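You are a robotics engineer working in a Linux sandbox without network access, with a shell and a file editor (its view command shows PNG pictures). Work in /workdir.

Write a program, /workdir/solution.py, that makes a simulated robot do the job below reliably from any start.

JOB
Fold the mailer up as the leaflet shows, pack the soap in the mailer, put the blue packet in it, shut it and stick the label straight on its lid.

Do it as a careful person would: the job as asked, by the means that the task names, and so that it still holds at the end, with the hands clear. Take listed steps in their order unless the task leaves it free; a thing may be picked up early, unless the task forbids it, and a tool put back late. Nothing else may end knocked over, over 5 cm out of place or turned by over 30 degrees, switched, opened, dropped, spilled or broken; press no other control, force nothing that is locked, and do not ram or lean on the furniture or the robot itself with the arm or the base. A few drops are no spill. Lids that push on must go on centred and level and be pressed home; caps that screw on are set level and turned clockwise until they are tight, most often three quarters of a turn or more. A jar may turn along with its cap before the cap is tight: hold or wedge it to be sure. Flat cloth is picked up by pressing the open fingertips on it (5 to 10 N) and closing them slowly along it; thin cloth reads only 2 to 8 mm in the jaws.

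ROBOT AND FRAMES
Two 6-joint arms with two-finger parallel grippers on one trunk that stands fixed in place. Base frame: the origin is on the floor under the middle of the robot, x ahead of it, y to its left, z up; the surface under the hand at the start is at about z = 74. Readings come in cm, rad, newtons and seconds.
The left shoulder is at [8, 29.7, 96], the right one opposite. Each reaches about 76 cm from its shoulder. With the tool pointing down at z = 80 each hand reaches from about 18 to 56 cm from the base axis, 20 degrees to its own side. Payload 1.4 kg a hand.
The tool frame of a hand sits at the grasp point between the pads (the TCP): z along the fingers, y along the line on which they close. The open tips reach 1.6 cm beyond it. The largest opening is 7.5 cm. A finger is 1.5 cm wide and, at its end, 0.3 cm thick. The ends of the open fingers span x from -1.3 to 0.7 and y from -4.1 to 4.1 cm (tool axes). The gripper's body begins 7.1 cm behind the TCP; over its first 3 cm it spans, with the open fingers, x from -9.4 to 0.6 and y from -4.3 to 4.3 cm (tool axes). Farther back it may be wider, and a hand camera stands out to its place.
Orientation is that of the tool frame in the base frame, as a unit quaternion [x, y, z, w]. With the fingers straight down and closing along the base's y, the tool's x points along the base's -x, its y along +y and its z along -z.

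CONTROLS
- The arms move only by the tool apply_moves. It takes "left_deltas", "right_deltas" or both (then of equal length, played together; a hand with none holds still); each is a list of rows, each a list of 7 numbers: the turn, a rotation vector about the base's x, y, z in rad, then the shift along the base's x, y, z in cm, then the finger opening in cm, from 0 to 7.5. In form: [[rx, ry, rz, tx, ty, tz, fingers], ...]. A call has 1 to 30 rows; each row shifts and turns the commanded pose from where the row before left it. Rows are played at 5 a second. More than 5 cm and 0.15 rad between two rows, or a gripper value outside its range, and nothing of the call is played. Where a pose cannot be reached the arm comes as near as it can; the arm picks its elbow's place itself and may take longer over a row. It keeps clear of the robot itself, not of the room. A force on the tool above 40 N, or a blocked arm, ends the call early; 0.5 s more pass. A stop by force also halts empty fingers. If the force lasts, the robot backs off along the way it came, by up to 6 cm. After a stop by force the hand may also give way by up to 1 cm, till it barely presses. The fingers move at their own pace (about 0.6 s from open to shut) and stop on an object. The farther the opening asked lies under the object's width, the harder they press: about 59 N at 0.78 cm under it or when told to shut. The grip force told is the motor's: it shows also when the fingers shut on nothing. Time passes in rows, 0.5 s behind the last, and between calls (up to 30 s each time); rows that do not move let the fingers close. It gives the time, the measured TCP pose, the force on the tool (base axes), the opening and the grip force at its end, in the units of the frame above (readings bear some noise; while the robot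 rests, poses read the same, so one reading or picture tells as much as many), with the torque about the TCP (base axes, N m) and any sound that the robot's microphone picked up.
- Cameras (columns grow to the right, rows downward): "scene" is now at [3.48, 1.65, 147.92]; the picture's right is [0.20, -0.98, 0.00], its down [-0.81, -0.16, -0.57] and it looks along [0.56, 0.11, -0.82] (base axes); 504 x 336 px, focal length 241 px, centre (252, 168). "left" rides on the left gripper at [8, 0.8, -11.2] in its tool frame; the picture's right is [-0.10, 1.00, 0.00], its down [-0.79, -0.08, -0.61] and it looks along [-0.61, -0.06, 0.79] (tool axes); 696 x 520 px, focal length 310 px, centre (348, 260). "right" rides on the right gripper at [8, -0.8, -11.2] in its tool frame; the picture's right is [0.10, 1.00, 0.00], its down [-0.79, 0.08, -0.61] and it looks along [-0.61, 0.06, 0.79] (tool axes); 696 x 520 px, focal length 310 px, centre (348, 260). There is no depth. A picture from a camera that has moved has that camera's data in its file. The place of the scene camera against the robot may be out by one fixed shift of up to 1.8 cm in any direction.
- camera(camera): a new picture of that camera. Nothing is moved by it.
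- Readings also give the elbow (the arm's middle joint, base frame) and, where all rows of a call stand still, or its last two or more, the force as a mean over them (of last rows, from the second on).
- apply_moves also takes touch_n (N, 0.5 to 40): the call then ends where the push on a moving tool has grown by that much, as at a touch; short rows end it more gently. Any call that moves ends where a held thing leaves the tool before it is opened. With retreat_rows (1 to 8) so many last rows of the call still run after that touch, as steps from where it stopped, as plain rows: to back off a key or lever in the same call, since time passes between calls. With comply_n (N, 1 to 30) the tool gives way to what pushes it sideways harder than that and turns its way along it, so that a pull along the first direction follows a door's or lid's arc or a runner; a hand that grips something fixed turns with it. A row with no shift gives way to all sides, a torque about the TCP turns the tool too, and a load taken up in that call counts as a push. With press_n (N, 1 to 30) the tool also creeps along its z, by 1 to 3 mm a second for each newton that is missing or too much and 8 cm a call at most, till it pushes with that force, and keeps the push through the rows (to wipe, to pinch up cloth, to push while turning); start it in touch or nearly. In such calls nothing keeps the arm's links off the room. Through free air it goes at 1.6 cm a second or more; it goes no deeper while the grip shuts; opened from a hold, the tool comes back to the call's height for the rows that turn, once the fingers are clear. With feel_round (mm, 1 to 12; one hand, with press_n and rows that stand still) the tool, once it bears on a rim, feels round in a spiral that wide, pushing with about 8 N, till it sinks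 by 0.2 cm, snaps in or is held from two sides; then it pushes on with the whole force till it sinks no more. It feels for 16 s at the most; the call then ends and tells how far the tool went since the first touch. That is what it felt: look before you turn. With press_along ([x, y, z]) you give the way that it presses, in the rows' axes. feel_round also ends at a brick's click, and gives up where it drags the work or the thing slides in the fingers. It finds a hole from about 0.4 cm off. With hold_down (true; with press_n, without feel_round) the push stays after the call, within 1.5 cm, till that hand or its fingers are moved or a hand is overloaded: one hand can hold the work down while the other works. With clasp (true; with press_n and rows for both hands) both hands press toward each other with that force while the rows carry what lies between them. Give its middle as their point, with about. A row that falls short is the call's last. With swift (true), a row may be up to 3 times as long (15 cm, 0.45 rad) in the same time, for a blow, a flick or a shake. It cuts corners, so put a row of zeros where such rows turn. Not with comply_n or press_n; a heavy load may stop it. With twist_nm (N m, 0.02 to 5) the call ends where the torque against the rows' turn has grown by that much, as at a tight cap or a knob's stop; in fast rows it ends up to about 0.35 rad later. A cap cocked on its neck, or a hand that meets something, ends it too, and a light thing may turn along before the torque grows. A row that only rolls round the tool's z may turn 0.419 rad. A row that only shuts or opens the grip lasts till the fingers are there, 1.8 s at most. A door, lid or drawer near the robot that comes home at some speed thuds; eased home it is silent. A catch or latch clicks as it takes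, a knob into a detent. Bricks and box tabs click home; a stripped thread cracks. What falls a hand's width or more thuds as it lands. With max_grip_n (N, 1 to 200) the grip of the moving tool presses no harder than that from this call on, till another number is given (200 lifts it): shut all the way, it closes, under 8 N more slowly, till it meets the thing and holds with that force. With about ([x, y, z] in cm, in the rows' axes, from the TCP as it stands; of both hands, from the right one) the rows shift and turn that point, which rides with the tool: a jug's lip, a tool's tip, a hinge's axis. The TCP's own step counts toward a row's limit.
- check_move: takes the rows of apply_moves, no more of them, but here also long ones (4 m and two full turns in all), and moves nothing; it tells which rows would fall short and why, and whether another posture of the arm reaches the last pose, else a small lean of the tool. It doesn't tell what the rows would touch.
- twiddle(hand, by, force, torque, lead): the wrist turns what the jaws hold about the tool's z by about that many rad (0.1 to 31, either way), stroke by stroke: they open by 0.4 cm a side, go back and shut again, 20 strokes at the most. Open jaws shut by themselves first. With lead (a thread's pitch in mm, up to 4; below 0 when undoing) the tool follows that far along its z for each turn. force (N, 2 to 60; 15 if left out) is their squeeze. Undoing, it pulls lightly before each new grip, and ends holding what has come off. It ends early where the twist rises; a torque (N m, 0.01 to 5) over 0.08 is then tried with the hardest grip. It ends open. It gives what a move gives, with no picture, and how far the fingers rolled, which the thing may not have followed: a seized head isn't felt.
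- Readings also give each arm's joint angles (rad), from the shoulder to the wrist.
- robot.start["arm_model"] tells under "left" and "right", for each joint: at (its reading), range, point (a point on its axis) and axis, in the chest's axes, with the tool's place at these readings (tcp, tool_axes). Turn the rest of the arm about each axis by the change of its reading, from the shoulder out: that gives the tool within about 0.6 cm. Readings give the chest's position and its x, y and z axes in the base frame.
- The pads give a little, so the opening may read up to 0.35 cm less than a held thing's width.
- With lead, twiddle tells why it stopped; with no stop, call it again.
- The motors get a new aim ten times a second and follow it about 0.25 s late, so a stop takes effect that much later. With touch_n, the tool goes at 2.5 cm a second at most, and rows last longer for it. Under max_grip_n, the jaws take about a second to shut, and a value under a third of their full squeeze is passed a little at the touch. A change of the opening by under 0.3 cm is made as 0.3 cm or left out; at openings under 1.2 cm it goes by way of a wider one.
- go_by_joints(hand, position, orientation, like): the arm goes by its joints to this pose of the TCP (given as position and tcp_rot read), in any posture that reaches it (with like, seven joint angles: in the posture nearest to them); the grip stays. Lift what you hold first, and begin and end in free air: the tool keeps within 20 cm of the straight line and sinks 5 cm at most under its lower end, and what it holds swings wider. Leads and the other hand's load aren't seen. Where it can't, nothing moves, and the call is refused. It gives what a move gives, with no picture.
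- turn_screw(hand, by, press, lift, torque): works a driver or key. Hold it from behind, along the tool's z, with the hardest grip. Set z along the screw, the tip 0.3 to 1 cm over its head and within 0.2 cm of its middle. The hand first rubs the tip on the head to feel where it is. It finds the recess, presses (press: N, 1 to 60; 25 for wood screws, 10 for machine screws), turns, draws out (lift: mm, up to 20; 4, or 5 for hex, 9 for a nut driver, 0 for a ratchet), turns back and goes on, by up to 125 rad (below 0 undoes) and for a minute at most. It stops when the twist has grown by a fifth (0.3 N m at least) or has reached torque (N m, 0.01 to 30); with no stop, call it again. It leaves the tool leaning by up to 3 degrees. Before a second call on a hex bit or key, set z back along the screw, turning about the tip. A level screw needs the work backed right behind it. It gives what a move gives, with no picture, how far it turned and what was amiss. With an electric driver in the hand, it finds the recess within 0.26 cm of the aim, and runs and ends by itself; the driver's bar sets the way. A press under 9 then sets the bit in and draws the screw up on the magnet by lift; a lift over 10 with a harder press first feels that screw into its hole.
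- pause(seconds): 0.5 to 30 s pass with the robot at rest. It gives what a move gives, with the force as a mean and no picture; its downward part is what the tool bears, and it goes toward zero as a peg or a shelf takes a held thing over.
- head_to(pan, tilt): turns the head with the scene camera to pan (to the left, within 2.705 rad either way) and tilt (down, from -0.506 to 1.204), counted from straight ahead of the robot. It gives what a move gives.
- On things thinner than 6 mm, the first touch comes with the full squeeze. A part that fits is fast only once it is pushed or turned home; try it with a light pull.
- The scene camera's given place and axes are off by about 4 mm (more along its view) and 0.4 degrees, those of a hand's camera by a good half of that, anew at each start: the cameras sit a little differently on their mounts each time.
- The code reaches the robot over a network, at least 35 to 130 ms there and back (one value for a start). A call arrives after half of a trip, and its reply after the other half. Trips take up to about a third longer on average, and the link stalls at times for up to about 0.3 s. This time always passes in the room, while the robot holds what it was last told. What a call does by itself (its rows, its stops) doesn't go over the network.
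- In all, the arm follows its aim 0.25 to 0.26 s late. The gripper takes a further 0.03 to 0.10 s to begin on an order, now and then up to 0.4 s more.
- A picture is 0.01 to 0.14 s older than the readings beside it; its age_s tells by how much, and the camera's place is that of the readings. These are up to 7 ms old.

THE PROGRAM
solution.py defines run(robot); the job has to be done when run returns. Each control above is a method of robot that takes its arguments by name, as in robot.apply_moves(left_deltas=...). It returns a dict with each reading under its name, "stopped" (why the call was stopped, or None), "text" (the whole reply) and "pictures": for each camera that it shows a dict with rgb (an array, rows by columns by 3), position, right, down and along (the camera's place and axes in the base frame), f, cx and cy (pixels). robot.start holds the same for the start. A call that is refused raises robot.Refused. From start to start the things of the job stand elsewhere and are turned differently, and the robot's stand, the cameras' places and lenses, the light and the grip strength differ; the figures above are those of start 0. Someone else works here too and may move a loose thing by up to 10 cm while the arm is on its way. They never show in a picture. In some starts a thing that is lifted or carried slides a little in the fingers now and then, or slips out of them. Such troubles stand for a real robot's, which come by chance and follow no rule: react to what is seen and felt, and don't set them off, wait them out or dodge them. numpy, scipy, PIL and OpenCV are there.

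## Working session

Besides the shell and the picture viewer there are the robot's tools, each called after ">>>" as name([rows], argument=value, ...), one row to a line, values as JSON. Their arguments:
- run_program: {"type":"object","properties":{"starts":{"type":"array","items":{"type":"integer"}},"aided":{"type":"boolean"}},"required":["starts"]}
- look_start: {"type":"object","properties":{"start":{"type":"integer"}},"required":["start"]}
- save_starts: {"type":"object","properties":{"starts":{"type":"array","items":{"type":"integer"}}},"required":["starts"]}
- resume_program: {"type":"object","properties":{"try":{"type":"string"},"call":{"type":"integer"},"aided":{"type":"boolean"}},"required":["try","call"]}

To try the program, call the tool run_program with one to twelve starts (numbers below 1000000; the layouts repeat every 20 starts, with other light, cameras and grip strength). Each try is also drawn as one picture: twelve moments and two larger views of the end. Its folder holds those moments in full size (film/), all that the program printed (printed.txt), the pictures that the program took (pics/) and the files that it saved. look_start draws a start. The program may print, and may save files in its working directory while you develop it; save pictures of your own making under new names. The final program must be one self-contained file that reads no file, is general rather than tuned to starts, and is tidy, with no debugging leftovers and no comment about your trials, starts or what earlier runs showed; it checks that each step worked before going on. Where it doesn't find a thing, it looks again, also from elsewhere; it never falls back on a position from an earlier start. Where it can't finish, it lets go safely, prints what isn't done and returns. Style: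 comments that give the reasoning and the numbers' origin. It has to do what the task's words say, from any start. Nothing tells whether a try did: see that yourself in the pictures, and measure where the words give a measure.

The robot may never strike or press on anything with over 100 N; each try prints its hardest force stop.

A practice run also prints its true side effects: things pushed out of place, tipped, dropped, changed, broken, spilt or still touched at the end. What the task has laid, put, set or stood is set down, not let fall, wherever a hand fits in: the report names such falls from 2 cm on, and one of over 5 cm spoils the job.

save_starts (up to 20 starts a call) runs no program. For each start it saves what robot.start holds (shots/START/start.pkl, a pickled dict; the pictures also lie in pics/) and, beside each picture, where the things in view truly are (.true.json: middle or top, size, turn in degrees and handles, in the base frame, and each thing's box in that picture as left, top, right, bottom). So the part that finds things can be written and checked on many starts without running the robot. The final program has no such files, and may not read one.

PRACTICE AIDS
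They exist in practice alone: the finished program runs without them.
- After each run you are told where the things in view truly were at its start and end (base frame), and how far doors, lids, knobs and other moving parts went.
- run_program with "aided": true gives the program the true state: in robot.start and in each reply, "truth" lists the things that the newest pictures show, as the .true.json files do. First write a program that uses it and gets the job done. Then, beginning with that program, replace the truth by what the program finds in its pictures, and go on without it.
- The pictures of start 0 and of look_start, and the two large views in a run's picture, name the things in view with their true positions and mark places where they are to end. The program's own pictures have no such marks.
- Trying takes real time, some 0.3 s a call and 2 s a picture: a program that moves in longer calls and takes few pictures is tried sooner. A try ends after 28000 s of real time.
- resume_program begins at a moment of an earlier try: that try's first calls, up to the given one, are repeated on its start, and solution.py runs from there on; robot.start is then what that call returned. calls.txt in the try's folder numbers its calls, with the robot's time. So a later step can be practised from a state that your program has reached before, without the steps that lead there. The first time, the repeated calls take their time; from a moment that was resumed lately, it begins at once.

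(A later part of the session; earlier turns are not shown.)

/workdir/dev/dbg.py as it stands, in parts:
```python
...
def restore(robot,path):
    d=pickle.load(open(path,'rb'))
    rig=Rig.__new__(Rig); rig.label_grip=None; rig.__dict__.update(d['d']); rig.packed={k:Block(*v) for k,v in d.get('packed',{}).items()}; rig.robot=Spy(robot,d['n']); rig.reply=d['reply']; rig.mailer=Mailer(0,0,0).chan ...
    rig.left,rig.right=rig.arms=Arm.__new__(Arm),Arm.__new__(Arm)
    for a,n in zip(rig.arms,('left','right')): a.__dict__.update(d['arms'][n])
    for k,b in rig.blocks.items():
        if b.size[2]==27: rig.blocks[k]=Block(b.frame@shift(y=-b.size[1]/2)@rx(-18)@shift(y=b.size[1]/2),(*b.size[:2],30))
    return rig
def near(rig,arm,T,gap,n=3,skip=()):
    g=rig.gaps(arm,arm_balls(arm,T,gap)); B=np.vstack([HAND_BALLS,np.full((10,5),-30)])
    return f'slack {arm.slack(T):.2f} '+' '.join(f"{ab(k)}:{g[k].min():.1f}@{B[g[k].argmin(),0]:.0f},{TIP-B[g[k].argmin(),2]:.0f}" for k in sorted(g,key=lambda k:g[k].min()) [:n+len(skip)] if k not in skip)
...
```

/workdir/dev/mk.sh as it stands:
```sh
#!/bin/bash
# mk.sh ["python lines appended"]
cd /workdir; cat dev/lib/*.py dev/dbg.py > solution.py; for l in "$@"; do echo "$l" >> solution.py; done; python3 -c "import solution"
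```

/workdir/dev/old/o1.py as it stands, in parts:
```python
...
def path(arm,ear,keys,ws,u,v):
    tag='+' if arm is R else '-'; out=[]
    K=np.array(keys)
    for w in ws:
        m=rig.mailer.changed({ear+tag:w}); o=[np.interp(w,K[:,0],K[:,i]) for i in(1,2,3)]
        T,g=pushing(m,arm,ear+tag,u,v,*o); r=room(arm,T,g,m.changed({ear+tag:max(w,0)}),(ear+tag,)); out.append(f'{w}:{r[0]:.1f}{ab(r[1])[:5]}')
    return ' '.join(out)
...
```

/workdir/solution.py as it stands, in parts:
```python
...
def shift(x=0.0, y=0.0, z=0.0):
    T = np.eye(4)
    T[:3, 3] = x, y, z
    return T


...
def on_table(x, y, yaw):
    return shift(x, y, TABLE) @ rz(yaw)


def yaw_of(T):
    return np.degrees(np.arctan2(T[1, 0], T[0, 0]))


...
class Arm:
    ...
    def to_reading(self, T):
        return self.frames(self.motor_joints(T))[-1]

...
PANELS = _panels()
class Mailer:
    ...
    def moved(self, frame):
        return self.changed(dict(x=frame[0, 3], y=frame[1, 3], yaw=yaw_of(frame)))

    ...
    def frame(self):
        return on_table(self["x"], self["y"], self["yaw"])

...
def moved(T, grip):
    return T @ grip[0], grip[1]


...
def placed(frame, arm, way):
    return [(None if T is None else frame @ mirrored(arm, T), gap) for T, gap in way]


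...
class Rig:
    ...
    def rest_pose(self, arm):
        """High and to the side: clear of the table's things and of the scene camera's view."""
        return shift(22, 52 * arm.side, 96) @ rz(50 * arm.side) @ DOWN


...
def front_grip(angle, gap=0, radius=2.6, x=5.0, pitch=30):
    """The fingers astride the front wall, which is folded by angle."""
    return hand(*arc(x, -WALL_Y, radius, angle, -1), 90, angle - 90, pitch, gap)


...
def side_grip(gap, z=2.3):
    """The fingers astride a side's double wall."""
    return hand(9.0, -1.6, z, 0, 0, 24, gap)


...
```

>>> run_program(starts=[200,201,202,203,204,205,206,207,208,209,210,211])

```text
start 200: the program ran to its end; ended at 998 s after 578 calls; force stops 0; side effects: none; picture: runs/094_start200/film.png
truly, at the start (base frame, cm): mailer middle [51.2, 6.9, 74.1], turned 37.0 degrees; soap middle [44.0, 39.7, 74.9], turned 64.0 degrees; mailer inside top [51.0, 7.2, 74.3], turned 37.0 degrees; blue packet middle [59.2, 44.9, 74.8], turned 0.0 degrees; label middle [54.5, -24.5, 81.5], turned -110.0 degrees; mailer left inner wall middle [36.8, -3.8, 74.1], turned to -0.0 degrees (shut 90.0, open 0.0); mailer left wall top middle [39.2, -2.1, 74.1], turned to -0.0 degrees (shut 90.0, open 0.0); mailer tuck flap middle [37.7, 25.1, 74.1], turned to -0.0 degrees (shut 90.0, open 0.0); mailer left outer wall middle [41.6, -0.3, 74.1], turned to -0.0 degrees (shut 90.0, open 0.0); mailer left back ear middle [37.6, 6.3, 74.1], turned to 0.0 degrees (shut 90.0, open 0.0); mailer left lid wing middle [33.8, 13.3, 74.1], turned to 0.0 degrees (shut 90.0, open 0.0); mailer lid middle [42.0, 19.3, 74.1], turned to -0.0 degrees (shut 90.0, open 0.0); mailer left front ear middle [46.8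, -6.0, 74.1], turned to -0.0 degrees (shut 90.0, open 0.0); mailer right lid wing middle [50.1, 25.3, 74.1], turned to 0.0 degrees (shut 90.0, open 0.0); mailer back wall middle [46.5, 13.1, 74.1], turned to -0.0 degrees (shut 90.0, open 0.0); mailer right back ear middle [55.6, 19.7, 74.1], turned to 0.0 degrees (shut 90.0, open 0.0)
truly, at the end (base frame, cm): label middle [41.6, 3.9, 79.4], turned -91.0 degrees; folded red t-shirt middle [46.9, 65.5, 77.1], turned -89.0 degrees; bottle cap middle [43.7, -70.5, 75.1], turned 90.0 degrees; folded red t-shirt middle [47.2, 66.0, 75.0], turned -91.0 degrees; refill bottle middle [52.7, -76.5, 80.9], turned 4.0 degrees; mailer left wall top middle [41.6, 14.9, 79.5], turned to 79.6 degrees (shut 90.0, open 0.0)
truly, parts that move: mailer left inner wall turns from 90 (shut) to 0 (open) degrees: -0 at the start, -0.1 to 111.2 on the way, 99.5 at the end; mailer left wall top turns from 90 (shut) to 0 (open) degrees: -0 at the start, -0.1 to 99.3 on the way, 79.6 at the end; mailer tuck flap turns from 90 (shut) to 0 (open) degrees: -0 at the start, -0 to 146.6 on the way, 88 at the end; mailer left outer wall turns from 90 (shut) to 0 (open) degrees: -0 at the start, -0 to 90.5 on the way, 89.6 at the end; mailer left back ear turns from 90 (shut) to 0 (open) degrees: 0 at the start, -1.1 to 137.7 on the way, 89.5 at the end; mailer left lid wing turns from 90 (shut) to 0 (open) degrees: 0 at the start, 0 to 143.1 on the way, 88.8 at the end; mailer lid turns from 90 (shut) to 0 (open) degrees: -0 at the start, -4 to 91.5 on the way, 91.5 at the end; mailer left front ear turns from 90 (shut) to 0 (open) degrees: -0 at the start, -10.8 to 144.2 on the way, 89.4 at the end
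The label lies 0.1 cm from its place, turned by 0.0 degrees.
The mailer is folded, packed, shut and labelled.

start 201: the program ran to its end; ended at 1067 s after 613 calls; force stops 0; side effects: none; picture: runs/094_start201/film.png
truly, at the start (base frame, cm): mailer middle [39.9, 10.6, 74.1], turned 81.0 degrees; soap middle [35.4, 48.7, 74.9], turned 86.0 degrees; mailer inside top [39.5, 10.7, 74.3], turned 81.0 degrees; blue packet middle [31.9, 33.8, 74.8], turned 36.0 degrees; label middle [34.0, -24.0, 81.5], turned -110.0 degrees; mailer left back ear middle [30.5, 0.7, 74.1], turned to 0.0 degrees (shut 90.0, open 0.0); mailer left lid wing middle [23.0, 3.1, 74.1], turned to 0.0 degrees (shut 90.0, open 0.0); mailer left outer wall middle [38.0, -1.2, 74.1], turned to -0.0 degrees (shut 90.0, open 0.0); mailer left wall top middle [37.5, -4.2, 74.1], turned to -0.0 degrees (shut 90.0, open 0.0); mailer left inner wall middle [37.1, -7.1, 74.1], turned to -0.0 degrees (shut 90.0, open 0.0); mailer back wall middle [32.2, 11.8, 74.1], turned to -0.0 degrees (shut 90.0, open 0.0); mailer lid middle [24.6, 13.0, 74.1], turned to -0.0 degrees (shut 90.0, open 0.0); mailer tuck flap middle [17.4, 14.2, 74.1], turned to -0.0 degrees (shut 90.0, open 0.0); mailer right lid wing middle [26.1, 23.0, 74.1], turned to 0.0 degrees (shut 90.0, open 0.0); mailer right back ear middle [34.1, 22.9, 74.1], turned to 0.0 degrees (shut 90.0, open 0.0); mailer left front ear middle [45.7, -1.7, 74.1], turned to -0.0 degrees (shut 90.0, open 0.0)
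truly, at the end (base frame, cm): label middle [41.4, 4.2, 79.4], turned -93.0 degrees; bottle cap middle [33.7, -65.5, 75.1], turned 90.0 degrees; folded red t-shirt middle [36.9, 70.5, 77.1], turned -89.0 degrees; folded red t-shirt middle [37.2, 70.9, 75.0], turned -91.0 degrees; refill bottle middle [42.7, -71.5, 80.9], turned 4.0 degrees; label feeder middle [38.2, -25.5, 77.7], turned -110.0 degrees; refill bottle middle [42.7, -80.0, 80.9], turned -90.0 degrees; refill bottle middle [51.2, -71.5, 80.9], turned 51.0 degrees; refill bottle middle [51.2, -80.0, 80.9], turned -43.0 degrees; mailer left wall top middle [41.1, 14.7, 79.5], turned to 80.4 degrees (shut 90.0, open 0.0); mailer left outer wall middle [41.1, 15.0, 76.8], turned to 89.5 degrees (shut 90.0, open 0.0)
truly, parts that move: mailer left back ear turns from 90 (shut) to 0 (open) degrees: 0 at the start, -1.2 to 139.3 on the way, 89.5 at the end; mailer left lid wing turns from 90 (shut) to 0 (open) degrees: 0 at the start, 0 to 142.3 on the way, 88.8 at the end; mailer left outer wall turns from 90 (shut) to 0 (open) degrees: -0 at the start, -0 to 90.5 on the way, 89.5 at the end; mailer left wall top turns from 90 (shut) to 0 (open) degrees: -0 at the start, -0 to 99.5 on the way, 80.4 at the end; mailer left inner wall turns from 90 (shut) to 0 (open) degrees: -0 at the start, -0 to 109.9 on the way, 98.7 at the end; mailer back wall turns from 90 (shut) to 0 (open) degrees: -0 at the start, -0 to 121 on the way, 91.2 at the end; mailer lid turns from 90 (shut) to 0 (open) degrees: -0 at the start, -5.4 to 91.5 on the way, 91.5 at the end; mailer tuck flap turns from 90 (shut) to 0 (open) degrees: -0 at the start, -0.4 to 142.9 on the way, 88 at the end
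The label lies 0.5 cm from its place, turned by 2.5 degrees.
The mailer is folded, packed, shut and labelled.

start 202: the program ran to its end; ended at 925 s after 565 calls; force stops 0; side effects: none; picture: runs/094_start202/film.png
truly, at the start (base frame, cm): mailer middle [33.8, 5.0, 74.1], turned -72.0 degrees; soap middle [30.9, 49.6, 74.9], turned 72.0 degrees; mailer inside top [34.2, 5.1, 74.3], turned -72.0 degrees; blue packet middle [49.9, 28.8, 74.8], turned -59.0 degrees; label middle [52.3, -25.3, 81.5], turned -88.0 degrees; mailer front wall middle [26.4, 2.6, 74.1], turned to 0.0 degrees (shut 90.0, open 0.0); mailer right front ear middle [30.0, -8.0, 74.1], turned to -0.0 degrees (shut 90.0, open 0.0); mailer right outer wall middle [37.6, -6.4, 74.1], turned to -0.0 degrees (shut 90.0, open 0.0); mailer right wall top middle [38.5, -9.2, 74.1], turned to -0.0 degrees (shut 90.0, open 0.0); mailer left wall top middle [29.2, 19.3, 74.1], turned to -0.0 degrees (shut 90.0, open 0.0); mailer left inner wall middle [28.3, 22.0, 74.1], turned to -0.0 degrees (shut 90.0, open 0.0); mailer left outer wall middle [30.1, 16.4, 74.1], turned to -0.0 degrees (shut 90.0, open 0.0); mailer left back ear middle [37.6, 18.1, 74.1], turned to 0.0 degrees (shut 90.0, open 0.0); mailer right inner wall middle [39.4, -12.0, 74.1], turned to 0.0 degrees (shut 90.0, open 0.0); mailer left front ear middle [23.1, 13.3, 74.1], turned to -0.0 degrees (shut 90.0, open 0.0); mailer right back ear middle [44.6, -3.3, 74.1], turned to 0.0 degrees (shut 90.0, open 0.0)
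truly, at the end (base frame, cm): label middle [38.9, 4.1, 79.4], turned -94.0 degrees; bottle cap middle [38.7, -65.5, 75.1], turned 90.0 degrees; folded red t-shirt middle [41.9, 70.5, 77.1], turned -89.0 degrees; folded red t-shirt middle [42.2, 71.0, 75.0], turned -91.0 degrees; refill bottle middle [47.7, -71.5, 80.9], turned 4.0 degrees; refill bottle middle [47.7, -80.0, 80.9], turned -90.0 degrees; refill bottle middle [56.2, -71.5, 80.9], turned 51.0 degrees; mailer left wall top middle [38.5, 15.1, 79.5], turned to 80.8 degrees (shut 90.0, open 0.0)
truly, parts that move: mailer front wall turns from 90 (shut) to 0 (open) degrees: 0 at the start, 0 to 142.5 on the way, 89.3 at the end; mailer right front ear turns from 90 (shut) to 0 (open) degrees: -0 at the start, -12.7 to 143.9 on the way, 89.4 at the end; mailer right outer wall turns from 90 (shut) to 0 (open) degrees: -0 at the start, -0 to 90.5 on the way, 89.5 at the end; mailer right wall top turns from 90 (shut) to 0 (open) degrees: -0 at the start, -0.2 to 97.9 on the way, 80.6 at the end; mailer left wall top turns from 90 (shut) to 0 (open) degrees: -0 at the start, -0 to 99.4 on the way, 80.8 at the end; mailer left inner wall turns from 90 (shut) to 0 (open) degrees: -0 at the start, -0 to 109.3 on the way, 98.4 at the end; mailer left outer wall turns from 90 (shut) to 0 (open) degrees: -0 at the start, -0 to 90.5 on the way, 89.5 at the end; mailer left back ear turns from 90 (shut) to 0 (open) degrees: 0 at the start, -1 to 135.9 on the way, 89.5 at the end
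The label lies 0.3 cm from its place, turned by 4.5 degrees.
The mailer is folded, packed, shut and labelled.

start 203: the program ran to its end; ended at 951 s after 568 calls; force stops 0; side effects: none; picture: runs/094_start203/film.png
truly, at the start (base frame, cm): mailer middle [37.1, 0.1, 74.1], turned -84.0 degrees; soap middle [57.1, 25.4, 74.9], turned -99.0 degrees; mailer inside top [37.5, 0.2, 74.3], turned -84.0 degrees; blue packet middle [35.8, 36.8, 74.8], turned -66.0 degrees; label middle [54.3, -26.1, 81.5], turned -86.0 degrees; mailer right front ear middle [30.7, -11.9, 74.1], turned to -0.0 degrees (shut 90.0, open 0.0); mailer left inner wall middle [35.2, 17.9, 74.1], turned to -0.0 degrees (shut 90.0, open 0.0); mailer left wall top middle [35.5, 15.0, 74.1], turned to -0.0 degrees (shut 90.0, open 0.0); mailer right outer wall middle [38.4, -11.8, 74.1], turned to -0.0 degrees (shut 90.0, open 0.0); mailer right wall top middle [38.7, -14.8, 74.1], turned to -0.0 degrees (shut 90.0, open 0.0); mailer left outer wall middle [35.8, 12.1, 74.1], turned to -0.0 degrees (shut 90.0, open 0.0); mailer front wall middle [29.3, -0.7, 74.1], turned to 0.0 degrees (shut 90.0, open 0.0); mailer right inner wall middle [39.0, -17.7, 74.1], turned to 0.0 degrees (shut 90.0, open 0.0); mailer left back ear middle [43.5, 12.1, 74.1], turned to 0.0 degrees (shut 90.0, open 0.0); mailer left front ear middle [28.2, 10.5, 74.1], turned to -0.0 degrees (shut 90.0, open 0.0); mailer right back ear middle [45.9, -10.2, 74.1], turned to 0.0 degrees (shut 90.0, open 0.0)
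truly, at the end (base frame, cm): label middle [40.4, 3.8, 79.4], turned -94.0 degrees; folded red t-shirt middle [41.9, 55.5, 77.1], turned -89.0 degrees; folded red t-shirt middle [42.2, 56.0, 75.0], turned -91.0 degrees; bottle cap middle [38.7, -80.5, 75.1], turned 90.0 degrees; mailer left wall top middle [40.1, 14.9, 79.5], turned to 80.1 degrees (shut 90.0, open 0.0)
truly, parts that move: mailer right front ear turns from 90 (shut) to 0 (open) degrees: -0 at the start, -10.8 to 140.2 on the way, 89.4 at the end; mailer left inner wall turns from 90 (shut) to 0 (open) degrees: -0 at the start, -0 to 110.3 on the way, 99 at the end; mailer left wall top turns from 90 (shut) to 0 (open) degrees: -0 at the start, -0 to 99.5 on the way, 80.1 at the end; mailer right outer wall turns from 90 (shut) to 0 (open) degrees: -0 at the start, -0 to 90.5 on the way, 89.5 at the end; mailer right wall top turns from 90 (shut) to 0 (open) degrees: -0 at the start, -0.4 to 98.6 on the way, 82 at the end; mailer left outer wall turns from 90 (shut) to 0 (open) degrees: -0 at the start, -0 to 90.5 on the way, 89.6 at the end; mailer front wall turns from 90 (shut) to 0 (open) degrees: 0 at the start, 0 to 141.6 on the way, 89.3 at the end; mailer right inner wall turns from 90 (shut) to 0 (open) degrees: 0 at the start, 0 to 108.5 on the way, 97.2 at the end
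The label lies 0.4 cm from its place, turned by 3.5 degrees.
The mailer is folded, packed, shut and labelled.

start 204: the program ran to its end; ended at 596 s after 343 calls; force stops 0; side effects: none; picture: runs/094_start204/film.png
truly, at the start (base frame, cm): mailer middle [41.8, 13.7, 74.1], turned -76.0 degrees; soap middle [52.6, 47.2, 74.9], turned 104.0 degrees; mailer inside top [42.2, 13.8, 74.3], turned -76.0 degrees; blue packet middle [52.7, 35.8, 74.8], turned -166.0 degrees; label middle [41.8, -21.0, 81.5], turned -69.0 degrees; mailer right front ear middle [37.0, 1.0, 74.1], turned to -0.0 degrees (shut 90.0, open 0.0); mailer front wall middle [34.2, 11.9, 74.1], turned to 0.0 degrees (shut 90.0, open 0.0); mailer right outer wall middle [44.6, 2.1, 74.1], turned to -0.0 degrees (shut 90.0, open 0.0); mailer right wall top middle [45.3, -0.8, 74.1], turned to -0.0 degrees (shut 90.0, open 0.0); mailer right inner wall middle [46.0, -3.7, 74.1], turned to 0.0 degrees (shut 90.0, open 0.0); mailer left front ear middle [31.7, 22.8, 74.1], turned to -0.0 degrees (shut 90.0, open 0.0); label feeder middle [46.1, -19.4, 77.7], turned -69.0 degrees; mailer right back ear middle [51.9, 4.6, 74.1], turned to 0.0 degrees (shut 90.0, open 0.0); mailer back wall middle [49.4, 15.6, 74.1], turned to -0.0 degrees (shut 90.0, open 0.0); mailer left outer wall middle [39.0, 25.4, 74.1], turned to -0.0 degrees (shut 90.0, open 0.0); mailer left wall top middle [38.3, 28.3, 74.1], turned to -0.0 degrees (shut 90.0, open 0.0)
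truly, at the end (base frame, cm): mailer middle [45.1, 5.9, 74.1], turned -46.0 degrees; soap middle [43.4, 7.9, 75.2], turned -46.0 degrees; mailer inside top [45.4, 6.2, 74.3], turned -46.0 degrees; blue packet middle [48.4, 2.4, 75.1], turned 43.0 degrees; label middle [41.8, -21.0, 81.5], turned -69.0 degrees; bottle cap middle [43.7, -65.5, 75.1], turned 90.0 degrees; folded red t-shirt middle [46.9, 70.5, 77.1], turned -89.0 degrees; folded red t-shirt middle [47.2, 70.9, 75.0], turned -91.0 degrees; refill bottle middle [52.7, -71.5, 80.9], turned 4.0 degrees; mailer left lid wing middle [41.9, 16.8, 84.5], turned to 0.0 degrees (shut 90.0, open 0.0)
truly, parts that move: mailer right front ear turns from 90 (shut) to 0 (open) degrees: -0 at the start, -9.4 to 139.8 on the way, 89.4 at the end; mailer front wall turns from 90 (shut) to 0 (open) degrees: 0 at the start, 0 to 140.9 on the way, 89.1 at the end; mailer right outer wall turns from 90 (shut) to 0 (open) degrees: -0 at the start, -0.1 to 90.5 on the way, 89.5 at the end; mailer right wall top turns from 90 (shut) to 0 (open) degrees: -0 at the start, -0.3 to 98.4 on the way, 81 at the end; mailer right inner wall turns from 90 (shut) to 0 (open) degrees: 0 at the start, -0.2 to 109.6 on the way, 98.1 at the end; mailer left front ear turns from 90 (shut) to 0 (open) degrees: -0 at the start, -9.4 to 139.3 on the way, 89.4 at the end; mailer right back ear turns from 90 (shut) to 0 (open) degrees: 0 at the start, -7.9 to 140.6 on the way, 89.4 at the end; mailer back wall turns from 90 (shut) to 0 (open) degrees: -0 at the start, -0 to 89.3 on the way, 88.9 at the end
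Trouble in folding the right wing and the tuck flap: no room for the right hand.
Trouble in folding the right wing and the tuck flap: no room for the right hand.
Trouble in folding the right wing and the tuck flap: no room for the right hand.
Trouble in folding the right wing and the tuck flap: no room for the right hand.
Not done: folding the right wing and the tuck flap, folding the left wing, shutting the lid, laying the label on the lid, pressing the label down, checking that the label is straight.

start 205: the program ran to its end; ended at 997 s after 589 calls; force stops 0; side effects: none; picture: runs/094_start205/film.png
truly, at the start (base frame, cm): mailer middle [51.5, 0.7, 74.1], turned 112.0 degrees; soap middle [45.6, 39.4, 74.9], turned -132.0 degrees; mailer inside top [51.2, 0.5, 74.3], turned 112.0 degrees; blue packet middle [36.3, 23.8, 74.8], turned -73.0 degrees; label middle [49.3, -33.8, 81.5], turned -103.0 degrees; mailer tuck flap middle [30.5, -7.8, 74.1], turned to -0.0 degrees (shut 90.0, open 0.0); mailer lid middle [37.2, -5.1, 74.1], turned to -0.0 degrees (shut 90.0, open 0.0); mailer right inner wall middle [44.8, 17.3, 74.1], turned to 0.0 degrees (shut 90.0, open 0.0); mailer right back ear middle [40.2, 8.2, 74.1], turned to 0.0 degrees (shut 90.0, open 0.0); mailer right wall top middle [45.9, 14.6, 74.1], turned to -0.0 degrees (shut 90.0, open 0.0); mailer left lid wing middle [40.9, -14.5, 74.1], turned to 0.0 degrees (shut 90.0, open 0.0); mailer right outer wall middle [47.0, 11.8, 74.1], turned to -0.0 degrees (shut 90.0, open 0.0); mailer right lid wing middle [33.4, 4.3, 74.1], turned to 0.0 degrees (shut 90.0, open 0.0); mailer back wall middle [44.3, -2.2, 74.1], turned to -0.0 degrees (shut 90.0, open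 0.0); mailer left back ear middle [48.6, -12.6, 74.1], turned to 0.0 degrees (shut 90.0, open 0.0); mailer right front ear middle [54.4, 14.0, 74.1], turned to -0.0 degrees (shut 90.0, open 0.0)
truly, at the end (base frame, cm): label middle [41.4, 3.8, 79.4], turned -93.0 degrees; folded red t-shirt middle [46.9, 60.5, 77.1], turned -89.0 degrees; folded red t-shirt middle [47.2, 61.0, 75.0], turned -91.0 degrees; bottle cap middle [43.7, -75.5, 75.1], turned 90.0 degrees; label feeder middle [53.8, -34.8, 77.7], turned -103.0 degrees; mailer left wall top middle [41.0, 14.5, 79.5], turned to 80.1 degrees (shut 90.0, open 0.0); mailer left outer wall middle [41.0, 14.9, 76.8], turned to 89.6 degrees (shut 90.0, open 0.0)
truly, parts that move: mailer tuck flap turns from 90 (shut) to 0 (open) degrees: -0 at the start, -0.2 to 146 on the way, 88 at the end; mailer lid turns from 90 (shut) to 0 (open) degrees: -0 at the start, -2.7 to 91.5 on the way, 91.5 at the end; mailer right inner wall turns from 90 (shut) to 0 (open) degrees: 0 at the start, -0.1 to 109.4 on the way, 97.6 at the end; mailer right back ear turns from 90 (shut) to 0 (open) degrees: 0 at the start, -8.4 to 138.1 on the way, 89.5 at the end; mailer right wall top turns from 90 (shut) to 0 (open) degrees: -0 at the start, -0.3 to 99.2 on the way, 81.5 at the end; mailer left lid wing turns from 90 (shut) to 0 (open) degrees: 0 at the start, 0 to 139.3 on the way, 88.8 at the end; mailer right outer wall turns from 90 (shut) to 0 (open) degrees: -0 at the start, -0.3 to 90.5 on the way, 89.5 at the end; mailer right lid wing turns from 90 (shut) to 0 (open) degrees: 0 at the start, 0 to 147.9 on the way, 88.8 at the end
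The label lies 0.3 cm from its place, turned by 3.0 degrees.
The mailer is folded, packed, shut and labelled.

start 206: the program ran to its end; ended at 1038 s after 633 calls; force stops 0; side effects: none; picture: runs/094_start206/film.png
truly, at the start (base frame, cm): mailer middle [41.2, -10.7, 74.1], turned 129.0 degrees; soap middle [40.1, 23.2, 74.9], turned -146.0 degrees; mailer inside top [40.9, -11.0, 74.3], turned 129.0 degrees; blue packet middle [48.3, 36.2, 74.8], turned -116.0 degrees; label middle [56.8, -36.5, 81.5], turned -129.0 degrees; mailer right inner wall middle [29.9, 3.1, 74.1], turned to 0.0 degrees (shut 90.0, open 0.0); mailer right wall top middle [31.7, 0.9, 74.1], turned to -0.0 degrees (shut 90.0, open 0.0); mailer right front ear middle [40.0, 2.8, 74.1], turned to -0.0 degrees (shut 90.0, open 0.0); mailer right outer wall middle [33.6, -1.4, 74.1], turned to -0.0 degrees (shut 90.0, open 0.0); mailer lid middle [29.2, -20.5, 74.1], turned to -0.0 degrees (shut 90.0, open 0.0); mailer back wall middle [35.1, -15.7, 74.1], turned to -0.0 degrees (shut 90.0, open 0.0); mailer right lid wing middle [22.8, -12.7, 74.1], turned to 0.0 degrees (shut 90.0, open 0.0); mailer right back ear middle [28.2, -6.9, 74.1], turned to 0.0 degrees (shut 90.0, open 0.0); mailer tuck flap middle [23.6, -25.1, 74.1], turned to -0.0 degrees (shut 90.0, open 0.0); mailer left lid wing middle [35.6, -28.4, 74.1], turned to 0.0 degrees (shut 90.0, open 0.0); mailer left back ear middle [42.3, -24.3, 74.1], turned to 0.0 degrees (shut 90.0, open 0.0)
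truly, at the end (base frame, cm): label middle [39.4, 2.8, 79.4], turned -95.0 degrees; folded red t-shirt middle [41.9, 55.5, 77.1], turned -89.0 degrees; folded red t-shirt middle [42.2, 55.9, 75.0], turned -91.0 degrees; bottle cap middle [38.7, -80.5, 75.1], turned 90.0 degrees; mailer left wall top middle [39.2, 14.1, 79.5], turned to 80.4 degrees (shut 90.0, open 0.0); label feeder middle [60.3, -39.3, 77.7], turned -129.0 degrees
truly, parts that move: mailer right inner wall turns from 90 (shut) to 0 (open) degrees: 0 at the start, 0 to 107.6 on the way, 97.7 at the end; mailer right wall top turns from 90 (shut) to 0 (open) degrees: -0 at the start, -0.3 to 98.3 on the way, 81.4 at the end; mailer right front ear turns from 90 (shut) to 0 (open) degrees: -0 at the start, -13.2 to 145.1 on the way, 89.4 at the end; mailer right outer wall turns from 90 (shut) to 0 (open) degrees: -0 at the start, -0 to 90.5 on the way, 89.5 at the end; mailer lid turns from 90 (shut) to 0 (open) degrees: -0 at the start, -5.4 to 91.5 on the way, 91.3 at the end; mailer back wall turns from 90 (shut) to 0 (open) degrees: -0 at the start, -0 to 139.7 on the way, 91.2 at the end; mailer right lid wing turns from 90 (shut) to 0 (open) degrees: 0 at the start, 0 to 146 on the way, 88.8 at the end; mailer right back ear turns from 90 (shut) to 0 (open) degrees: 0 at the start, -7.5 to 140.2 on the way, 89.5 at the end
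Trouble in packing the soap: the soap slipped out of the fingers.
The label lies 0.6 cm from its place, turned by 2.0 degrees.
The mailer is folded, packed, shut and labelled.

start 207: the program ran to its end; ended at 945 s after 567 calls; force stops 0; side effects: none; picture: runs/094_start207/film.png
truly, at the start (base frame, cm): mailer middle [39.9, -0.3, 74.2], turned -70.0 degrees; soap middle [32.6, 39.2, 74.9], turned -1.0 degrees; mailer inside top [40.3, -0.2, 74.3], turned -70.0 degrees; blue packet middle [68.9, 31.7, 74.8], turned -19.0 degrees; label middle [52.2, -21.7, 81.5], turned -82.0 degrees; mailer left inner wall middle [33.9, 16.5, 74.2], turned to 0.0 degrees (shut 90.0, open 0.0); mailer front wall middle [32.6, -2.9, 74.2], turned to 0.0 degrees (shut 90.0, open 0.0); mailer left wall top middle [34.9, 13.8, 74.2], turned to -0.0 degrees (shut 90.0, open 0.0); mailer left outer wall middle [35.9, 11.0, 74.2], turned to 0.0 degrees (shut 90.0, open 0.0); mailer left back ear middle [43.3, 12.8, 74.2], turned to 0.0 degrees (shut 90.0, open 0.0); mailer left front ear middle [28.9, 7.7, 74.2], turned to 0.0 degrees (shut 90.0, open 0.0); mailer right front ear middle [36.5, -13.5, 74.2], turned to -0.0 degrees (shut 90.0, open 0.0); mailer left lid wing middle [51.1, 14.4, 74.2], turned to 0.0 degrees (shut 90.0, open 0.0); mailer right outer wall middle [44.0, -11.6, 74.1], turned to 0.0 degrees (shut 90.0, open 0.0); mailer right wall top middle [45.0, -14.4, 74.2], turned to -0.0 degrees (shut 90.0, open 0.0); mailer back wall middle [47.3, 2.3, 74.1], turned to 0.0 degrees (shut 90.0, open 0.0)
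truly, at the end (base frame, cm): label middle [41.3, 3.7, 79.4], turned -93.0 degrees; folded red t-shirt middle [46.9, 65.5, 77.1], turned -89.0 degrees; folded red t-shirt middle [47.2, 66.0, 75.0], turned -91.0 degrees; bottle cap middle [43.7, -70.5, 75.1], turned 90.0 degrees; refill bottle middle [52.7, -76.5, 80.9], turned 4.0 degrees; mailer left wall top middle [40.9, 14.7, 79.5], turned to 80.9 degrees (shut 90.0, open 0.0); mailer left outer wall middle [40.9, 15.0, 76.8], turned to 89.5 degrees (shut 90.0, open 0.0)
truly, parts that move: mailer left inner wall turns from 90 (shut) to 0 (open) degrees: 0 at the start, 0 to 111.1 on the way, 98.2 at the end; mailer front wall turns from 90 (shut) to 0 (open) degrees: 0 at the start, 0 to 142.6 on the way, 89.2 at the end; mailer left wall top turns from 90 (shut) to 0 (open) degrees: -0 at the start, -0 to 98.8 on the way, 80.9 at the end; mailer left outer wall turns from 90 (shut) to 0 (open) degrees: 0 at the start, 0 to 90.5 on the way, 89.5 at the end; mailer left back ear turns from 90 (shut) to 0 (open) degrees: 0 at the start, -1.1 to 137 on the way, 89.5 at the end; mailer left front ear turns from 90 (shut) to 0 (open) degrees: 0 at the start, -13 to 143.2 on the way, 89.4 at the end; mailer right front ear turns from 90 (shut) to 0 (open) degrees: -0 at the start, -13 to 144.4 on the way, 89.4 at the end; mailer left lid wing turns from 90 (shut) to 0 (open) degrees: 0 at the start, 0 to 141.4 on the way, 88.8 at the end
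The label lies 0.2 cm from its place, turned by 3.0 degrees.
The mailer is folded, packed, shut and labelled.

start 208: the program ran to its end; ended at 1077 s after 647 calls; force stops 0; side effects: none; picture: runs/094_start208/film.png
truly, at the start (base frame, cm): mailer middle [33.2, -1.6, 74.1], turned 135.0 degrees; soap middle [35.6, 38.7, 74.9], turned -123.0 degrees; mailer inside top [32.9, -1.9, 74.3], turned 135.0 degrees; blue packet middle [47.4, 26.2, 74.8], turned -37.0 degrees; label middle [39.7, -30.1, 81.5], turned -97.0 degrees; folded red t-shirt middle [36.9, 60.5, 77.1], turned -89.0 degrees; folded red t-shirt middle [37.2, 60.9, 75.0], turned -91.0 degrees; mailer back wall middle [27.6, -7.1, 74.1], turned to -0.0 degrees (shut 90.0, open 0.0); mailer lid middle [22.2, -12.5, 74.1], turned to -0.0 degrees (shut 90.0, open 0.0); mailer left lid wing middle [29.2, -19.7, 74.1], turned to 0.0 degrees (shut 90.0, open 0.0); mailer left back ear middle [35.6, -15.0, 74.1], turned to 0.0 degrees (shut 90.0, open 0.0); mailer right lid wing middle [15.0, -5.3, 74.1], turned to 0.0 degrees (shut 90.0, open 0.0); mailer right back ear middle [19.9, 1.0, 74.1], turned to 0.0 degrees (shut 90.0, open 0.0); mailer tuck flap middle [17.0, -17.6, 74.1], turned to -0.0 degrees (shut 90.0, open 0.0); mailer left outer wall middle [41.6, -10.2, 74.1], turned to -0.0 degrees (shut 90.0, open 0.0); mailer right outer wall middle [24.8, 6.9, 74.1], turned to -0.0 degrees (shut 90.0, open 0.0)
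truly, at the end (base frame, cm): label middle [40.5, 4.2, 79.4], turned -94.0 degrees; folded red t-shirt middle [36.9, 60.5, 77.1], turned -89.0 degrees; folded red t-shirt middle [37.2, 60.9, 75.0], turned -91.0 degrees; label feeder middle [44.3, -30.7, 77.7], turned -97.0 degrees; refill bottle middle [42.7, -81.5, 80.9], turned 4.0 degrees; mailer left wall top middle [40.4, 15.1, 79.5], turned to 80.1 degrees (shut 90.0, open 0.0); refill bottle middle [51.2, -81.5, 80.9], turned 51.0 degrees; mailer left outer wall middle [40.4, 15.4, 76.8], turned to 89.6 degrees (shut 90.0, open 0.0); mailer left inner wall middle [40.4, 14.7, 77.0], turned to 99.0 degrees (shut 90.0, open 0.0)
truly, parts that move: mailer back wall turns from 90 (shut) to 0 (open) degrees: -0 at the start, -0 to 122.7 on the way, 91.2 at the end; mailer lid turns from 90 (shut) to 0 (open) degrees: -0 at the start, -2.8 to 91.5 on the way, 91.3 at the end; mailer left lid wing turns from 90 (shut) to 0 (open) degrees: 0 at the start, 0 to 144.1 on the way, 88.8 at the end; mailer left back ear turns from 90 (shut) to 0 (open) degrees: 0 at the start, -1.1 to 138.8 on the way, 89.5 at the end; mailer right lid wing turns from 90 (shut) to 0 (open) degrees: 0 at the start, -1.1 to 147.4 on the way, 88.8 at the end; mailer right back ear turns from 90 (shut) to 0 (open) degrees: 0 at the start, -7.6 to 140.9 on the way, 89.5 at the end; mailer tuck flap turns from 90 (shut) to 0 (open) degrees: -0 at the start, -0 to 147.4 on the way, 88.2 at the end; mailer left outer wall turns from 90 (shut) to 0 (open) degrees: -0 at the start, -0 to 90.5 on the way, 89.6 at the end
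Trouble in making room: the packet slipped out of the fingers.
The label lies 0.1 cm from its place, turned by 3.0 degrees.
The mailer is folded, packed, shut and labelled.

start 209: the program ran to its end; ended at 1103 s after 628 calls; force stops 0; side effects: none; picture: runs/094_start209/film.png
truly, at the start (base frame, cm): mailer middle [33.5, -1.5, 74.1], turned -135.0 degrees; soap middle [43.5, 25.7, 74.9], turned -119.0 degrees; mailer inside top [33.8, -1.7, 74.3], turned -135.0 degrees; blue packet middle [27.2, 27.4, 74.8], turned -166.0 degrees; label middle [45.2, -34.3, 81.5], turned -74.0 degrees; mailer right back ear middle [31.0, -14.8, 74.1], turned to 0.0 degrees (shut 90.0, open 0.0); mailer right outer wall middle [25.0, -9.9, 74.1], turned to -0.0 degrees (shut 90.0, open 0.0); mailer back wall middle [39.0, -7.0, 74.1], turned to -0.0 degrees (shut 90.0, open 0.0); mailer right wall top middle [22.9, -12.0, 74.1], turned to -0.0 degrees (shut 90.0, open 0.0); mailer right lid wing middle [37.3, -19.6, 74.1], turned to 0.0 degrees (shut 90.0, open 0.0); mailer right inner wall middle [20.8, -14.1, 74.1], turned to 0.0 degrees (shut 90.0, open 0.0); mailer lid middle [44.4, -12.4, 74.1], turned to -0.0 degrees (shut 90.0, open 0.0); mailer left front ear middle [36.1, 11.9, 74.1], turned to -0.0 degrees (shut 90.0, open 0.0); mailer right front ear middle [20.2, -3.9, 74.1], turned to -0.0 degrees (shut 90.0, open 0.0); mailer front wall middle [28.1, 4.0, 74.1], turned to 0.0 degrees (shut 90.0, open 0.0); mailer left outer wall middle [42.0, 7.0, 74.1], turned to -0.0 degrees (shut 90.0, open 0.0)
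truly, at the end (base frame, cm): label middle [41.6, 3.8, 79.4], turned -94.0 degrees; folded red t-shirt middle [36.9, 60.5, 77.1], turned -89.0 degrees; folded red t-shirt middle [37.2, 61.0, 75.0], turned -91.0 degrees; bottle cap middle [33.7, -75.5, 75.1], turned 90.0 degrees; label feeder middle [49.6, -33.0, 77.7], turned -74.0 degrees; refill bottle middle [42.7, -81.5, 80.9], turned 4.0 degrees; refill bottle middle [51.2, -81.5, 80.9], turned 51.0 degrees; mailer left wall top middle [41.3, 14.8, 79.5], turned to 82.0 degrees (shut 90.0, open 0.0); mailer left outer wall middle [41.3, 15.2, 76.8], turned to 89.5 degrees (shut 90.0, open 0.0)
truly, parts that move: mailer right back ear turns from 90 (shut) to 0 (open) degrees: 0 at the start, -8.1 to 141.7 on the way, 89.5 at the end; mailer right outer wall turns from 90 (shut) to 0 (open) degrees: -0 at the start, -0 to 90.5 on the way, 89.6 at the end; mailer back wall turns from 90 (shut) to 0 (open) degrees: -0 at the start, -0 to 121.3 on the way, 91.2 at the end; mailer right wall top turns from 90 (shut) to 0 (open) degrees: -0 at the start, -0.3 to 97.6 on the way, 80.3 at the end; mailer right lid wing turns from 90 (shut) to 0 (open) degrees: 0 at the start, 0 to 144.1 on the way, 88.8 at the end; mailer right inner wall turns from 90 (shut) to 0 (open) degrees: 0 at the start, -0.1 to 108.3 on the way, 98.9 at the end; mailer lid turns from 90 (shut) to 0 (open) degrees: -0 at the start, -4.9 to 91.5 on the way, 91.4 at the end; mailer left front ear turns from 90 (shut) to 0 (open) degrees: -0 at the start, -11.6 to 139.3 on the way, 89.4 at the end
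Trouble in packing the soap: the soap slipped out of the fingers.
The label lies 0.2 cm from its place, turned by 3.0 degrees.
The mailer is folded, packed, shut and labelled.

start 210: the program ran to its end; ended at 1030 s after 606 calls; force stops 0; side effects: none; picture: runs/094_start210/film.png
truly, at the start (base frame, cm): mailer middle [27.3, -8.6, 74.1], turned -91.0 degrees; soap middle [46.9, 10.6, 74.9], turned 84.0 degrees; mailer inside top [27.7, -8.6, 74.3], turned -91.0 degrees; blue packet middle [37.5, 18.0, 74.8], turned -68.0 degrees; label middle [44.8, -46.1, 81.5], turned -84.0 degrees; mailer left outer wall middle [27.5, 3.4, 74.1], turned to -0.0 degrees (shut 90.0, open 0.0); mailer left wall top middle [27.6, 6.4, 74.1], turned to -0.0 degrees (shut 90.0, open 0.0); mailer left inner wall middle [27.7, 9.3, 74.1], turned to 0.0 degrees (shut 90.0, open 0.0); mailer left front ear middle [19.9, 2.8, 74.1], turned to -0.0 degrees (shut 90.0, open 0.0); mailer left back ear middle [35.2, 2.5, 74.1], turned to 0.0 degrees (shut 90.0, open 0.0); mailer front wall middle [19.5, -8.4, 74.1], turned to -0.0 degrees (shut 90.0, open 0.0); mailer back wall middle [35.1, -8.7, 74.1], turned to -0.0 degrees (shut 90.0, open 0.0); mailer left lid wing middle [43.0, 1.2, 74.1], turned to 0.0 degrees (shut 90.0, open 0.0); mailer right wall top middle [26.9, -23.5, 74.1], turned to 0.0 degrees (shut 90.0, open 0.0); mailer right inner wall middle [26.9, -26.4, 74.1], turned to 0.0 degrees (shut 90.0, open 0.0); mailer right outer wall middle [27.0, -20.5, 74.1], turned to -0.0 degrees (shut 90.0, open 0.0)
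truly, at the end (base frame, cm): label middle [39.3, 3.8, 79.4], turned -91.0 degrees; folded red t-shirt middle [41.9, 50.5, 77.1], turned -89.0 degrees; folded red t-shirt middle [42.2, 50.9, 75.0], turned -91.0 degrees; label feeder middle [49.3, -45.6, 77.7], turned -84.0 degrees; bottle cap middle [38.7, -85.5, 75.1], turned 90.0 degrees; mailer left wall top middle [38.9, 14.9, 79.5], turned to 83.0 degrees (shut 90.0, open 0.0); mailer left outer wall middle [38.9, 15.2, 76.8], turned to 89.5 degrees (shut 90.0, open 0.0)
truly, parts that move: mailer left outer wall turns from 90 (shut) to 0 (open) degrees: -0 at the start, -0 to 90.5 on the way, 89.5 at the end; mailer left wall top turns from 90 (shut) to 0 (open) degrees: -0 at the start, -0.1 to 98.6 on the way, 83 at the end; mailer left inner wall turns from 90 (shut) to 0 (open) degrees: 0 at the start, -0.1 to 110.3 on the way, 96.2 at the end; mailer left front ear turns from 90 (shut) to 0 (open) degrees: -0 at the start, -12 to 144.8 on the way, 89.4 at the end; mailer left back ear turns from 90 (shut) to 0 (open) degrees: 0 at the start, -1.1 to 135.9 on the way, 89.4 at the end; mailer front wall turns from 90 (shut) to 0 (open) degrees: -0 at the start, -0 to 142.1 on the way, 89.3 at the end; mailer back wall turns from 90 (shut) to 0 (open) degrees: -0 at the start, -0 to 120.8 on the way, 91.2 at the end; mailer left lid wing turns from 90 (shut) to 0 (open) degrees: 0 at the start, 0 to 142.8 on the way, 88.8 at the end
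The label lies 0.3 cm from its place, turned by 1.0 degrees.
The mailer is folded, packed, shut and labelled.

start 211: the program ran to its end; ended at 1059 s after 628 calls; force stops 0; side effects: none; picture: runs/094_start211/film.png
truly, at the start (base frame, cm): mailer middle [41.8, -10.1, 74.1], turned -33.0 degrees; soap middle [51.7, 29.8, 74.9], turned 121.0 degrees; mailer inside top [42.0, -9.8, 74.3], turned -33.0 degrees; blue packet middle [29.4, 7.4, 74.8], turned 67.0 degrees; label middle [36.6, -40.2, 81.5], turned -60.0 degrees; mailer left back ear middle [36.6, 2.5, 74.1], turned to 0.0 degrees (shut 90.0, open 0.0); mailer left lid wing middle [41.8, 8.4, 74.1], turned to 0.0 degrees (shut 90.0, open 0.0); mailer front wall middle [37.5, -16.6, 74.1], turned to 0.0 degrees (shut 90.0, open 0.0); mailer left inner wall middle [26.8, -0.3, 74.1], turned to -0.0 degrees (shut 90.0, open 0.0); mailer left wall top middle [29.2, -1.9, 74.1], turned to -0.0 degrees (shut 90.0, open 0.0); mailer left outer wall middle [31.7, -3.5, 74.1], turned to -0.0 degrees (shut 90.0, open 0.0); mailer left front ear middle [28.2, -10.3, 74.1], turned to -0.0 degrees (shut 90.0, open 0.0); mailer right front ear middle [46.9, -22.7, 74.1], turned to -0.0 degrees (shut 90.0, open 0.0); label feeder middle [40.6, -37.9, 77.7], turned -60.0 degrees; mailer lid middle [50.3, 2.8, 74.1], turned to -0.0 degrees (shut 90.0, open 0.0); mailer back wall middle [46.1, -3.6, 74.1], turned to -0.0 degrees (shut 90.0, open 0.0)
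truly, at the end (base frame, cm): label middle [42.0, -3.5, 79.4], turned -88.0 degrees; folded red t-shirt middle [41.9, 55.5, 77.1], turned -89.0 degrees; folded red t-shirt middle [42.2, 55.9, 75.0], turned -91.0 degrees; label feeder middle [40.6, -37.9, 77.7], turned -60.0 degrees
truly, parts that move: mailer left back ear turns from 90 (shut) to 0 (open) degrees: 0 at the start, -1.1 to 139.8 on the way, 89.5 at the end; mailer left lid wing turns from 90 (shut) to 0 (open) degrees: 0 at the start, 0 to 142.3 on the way, 88.8 at the end; mailer front wall turns from 90 (shut) to 0 (open) degrees: 0 at the start, 0 to 142.1 on the way, 89.3 at the end; mailer left inner wall turns from 90 (shut) to 0 (open) degrees: -0 at the start, -0 to 108.4 on the way, 98.7 at the end; mailer left wall top turns from 90 (shut) to 0 (open) degrees: -0 at the start, -0 to 99.4 on the way, 80.4 at the end; mailer left outer wall turns from 90 (shut) to 0 (open) degrees: -0 at the start, -0 to 90.5 on the way, 89.5 at the end; mailer left front ear turns from 90 (shut) to 0 (open) degrees: -0 at the start, -11.9 to 144.8 on the way, 89.4 at the end; mailer right front ear turns from 90 (shut) to 0 (open) degrees: -0 at the start, -11.9 to 139.9 on the way, 89.4 at the end
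Trouble in making room: a finger came down on the packet.
Trouble in making room: the packet slipped out of the fingers.
The label lies 0.2 cm from its place, turned by 1.0 degrees.
The mailer is folded, packed, shut and labelled.
```

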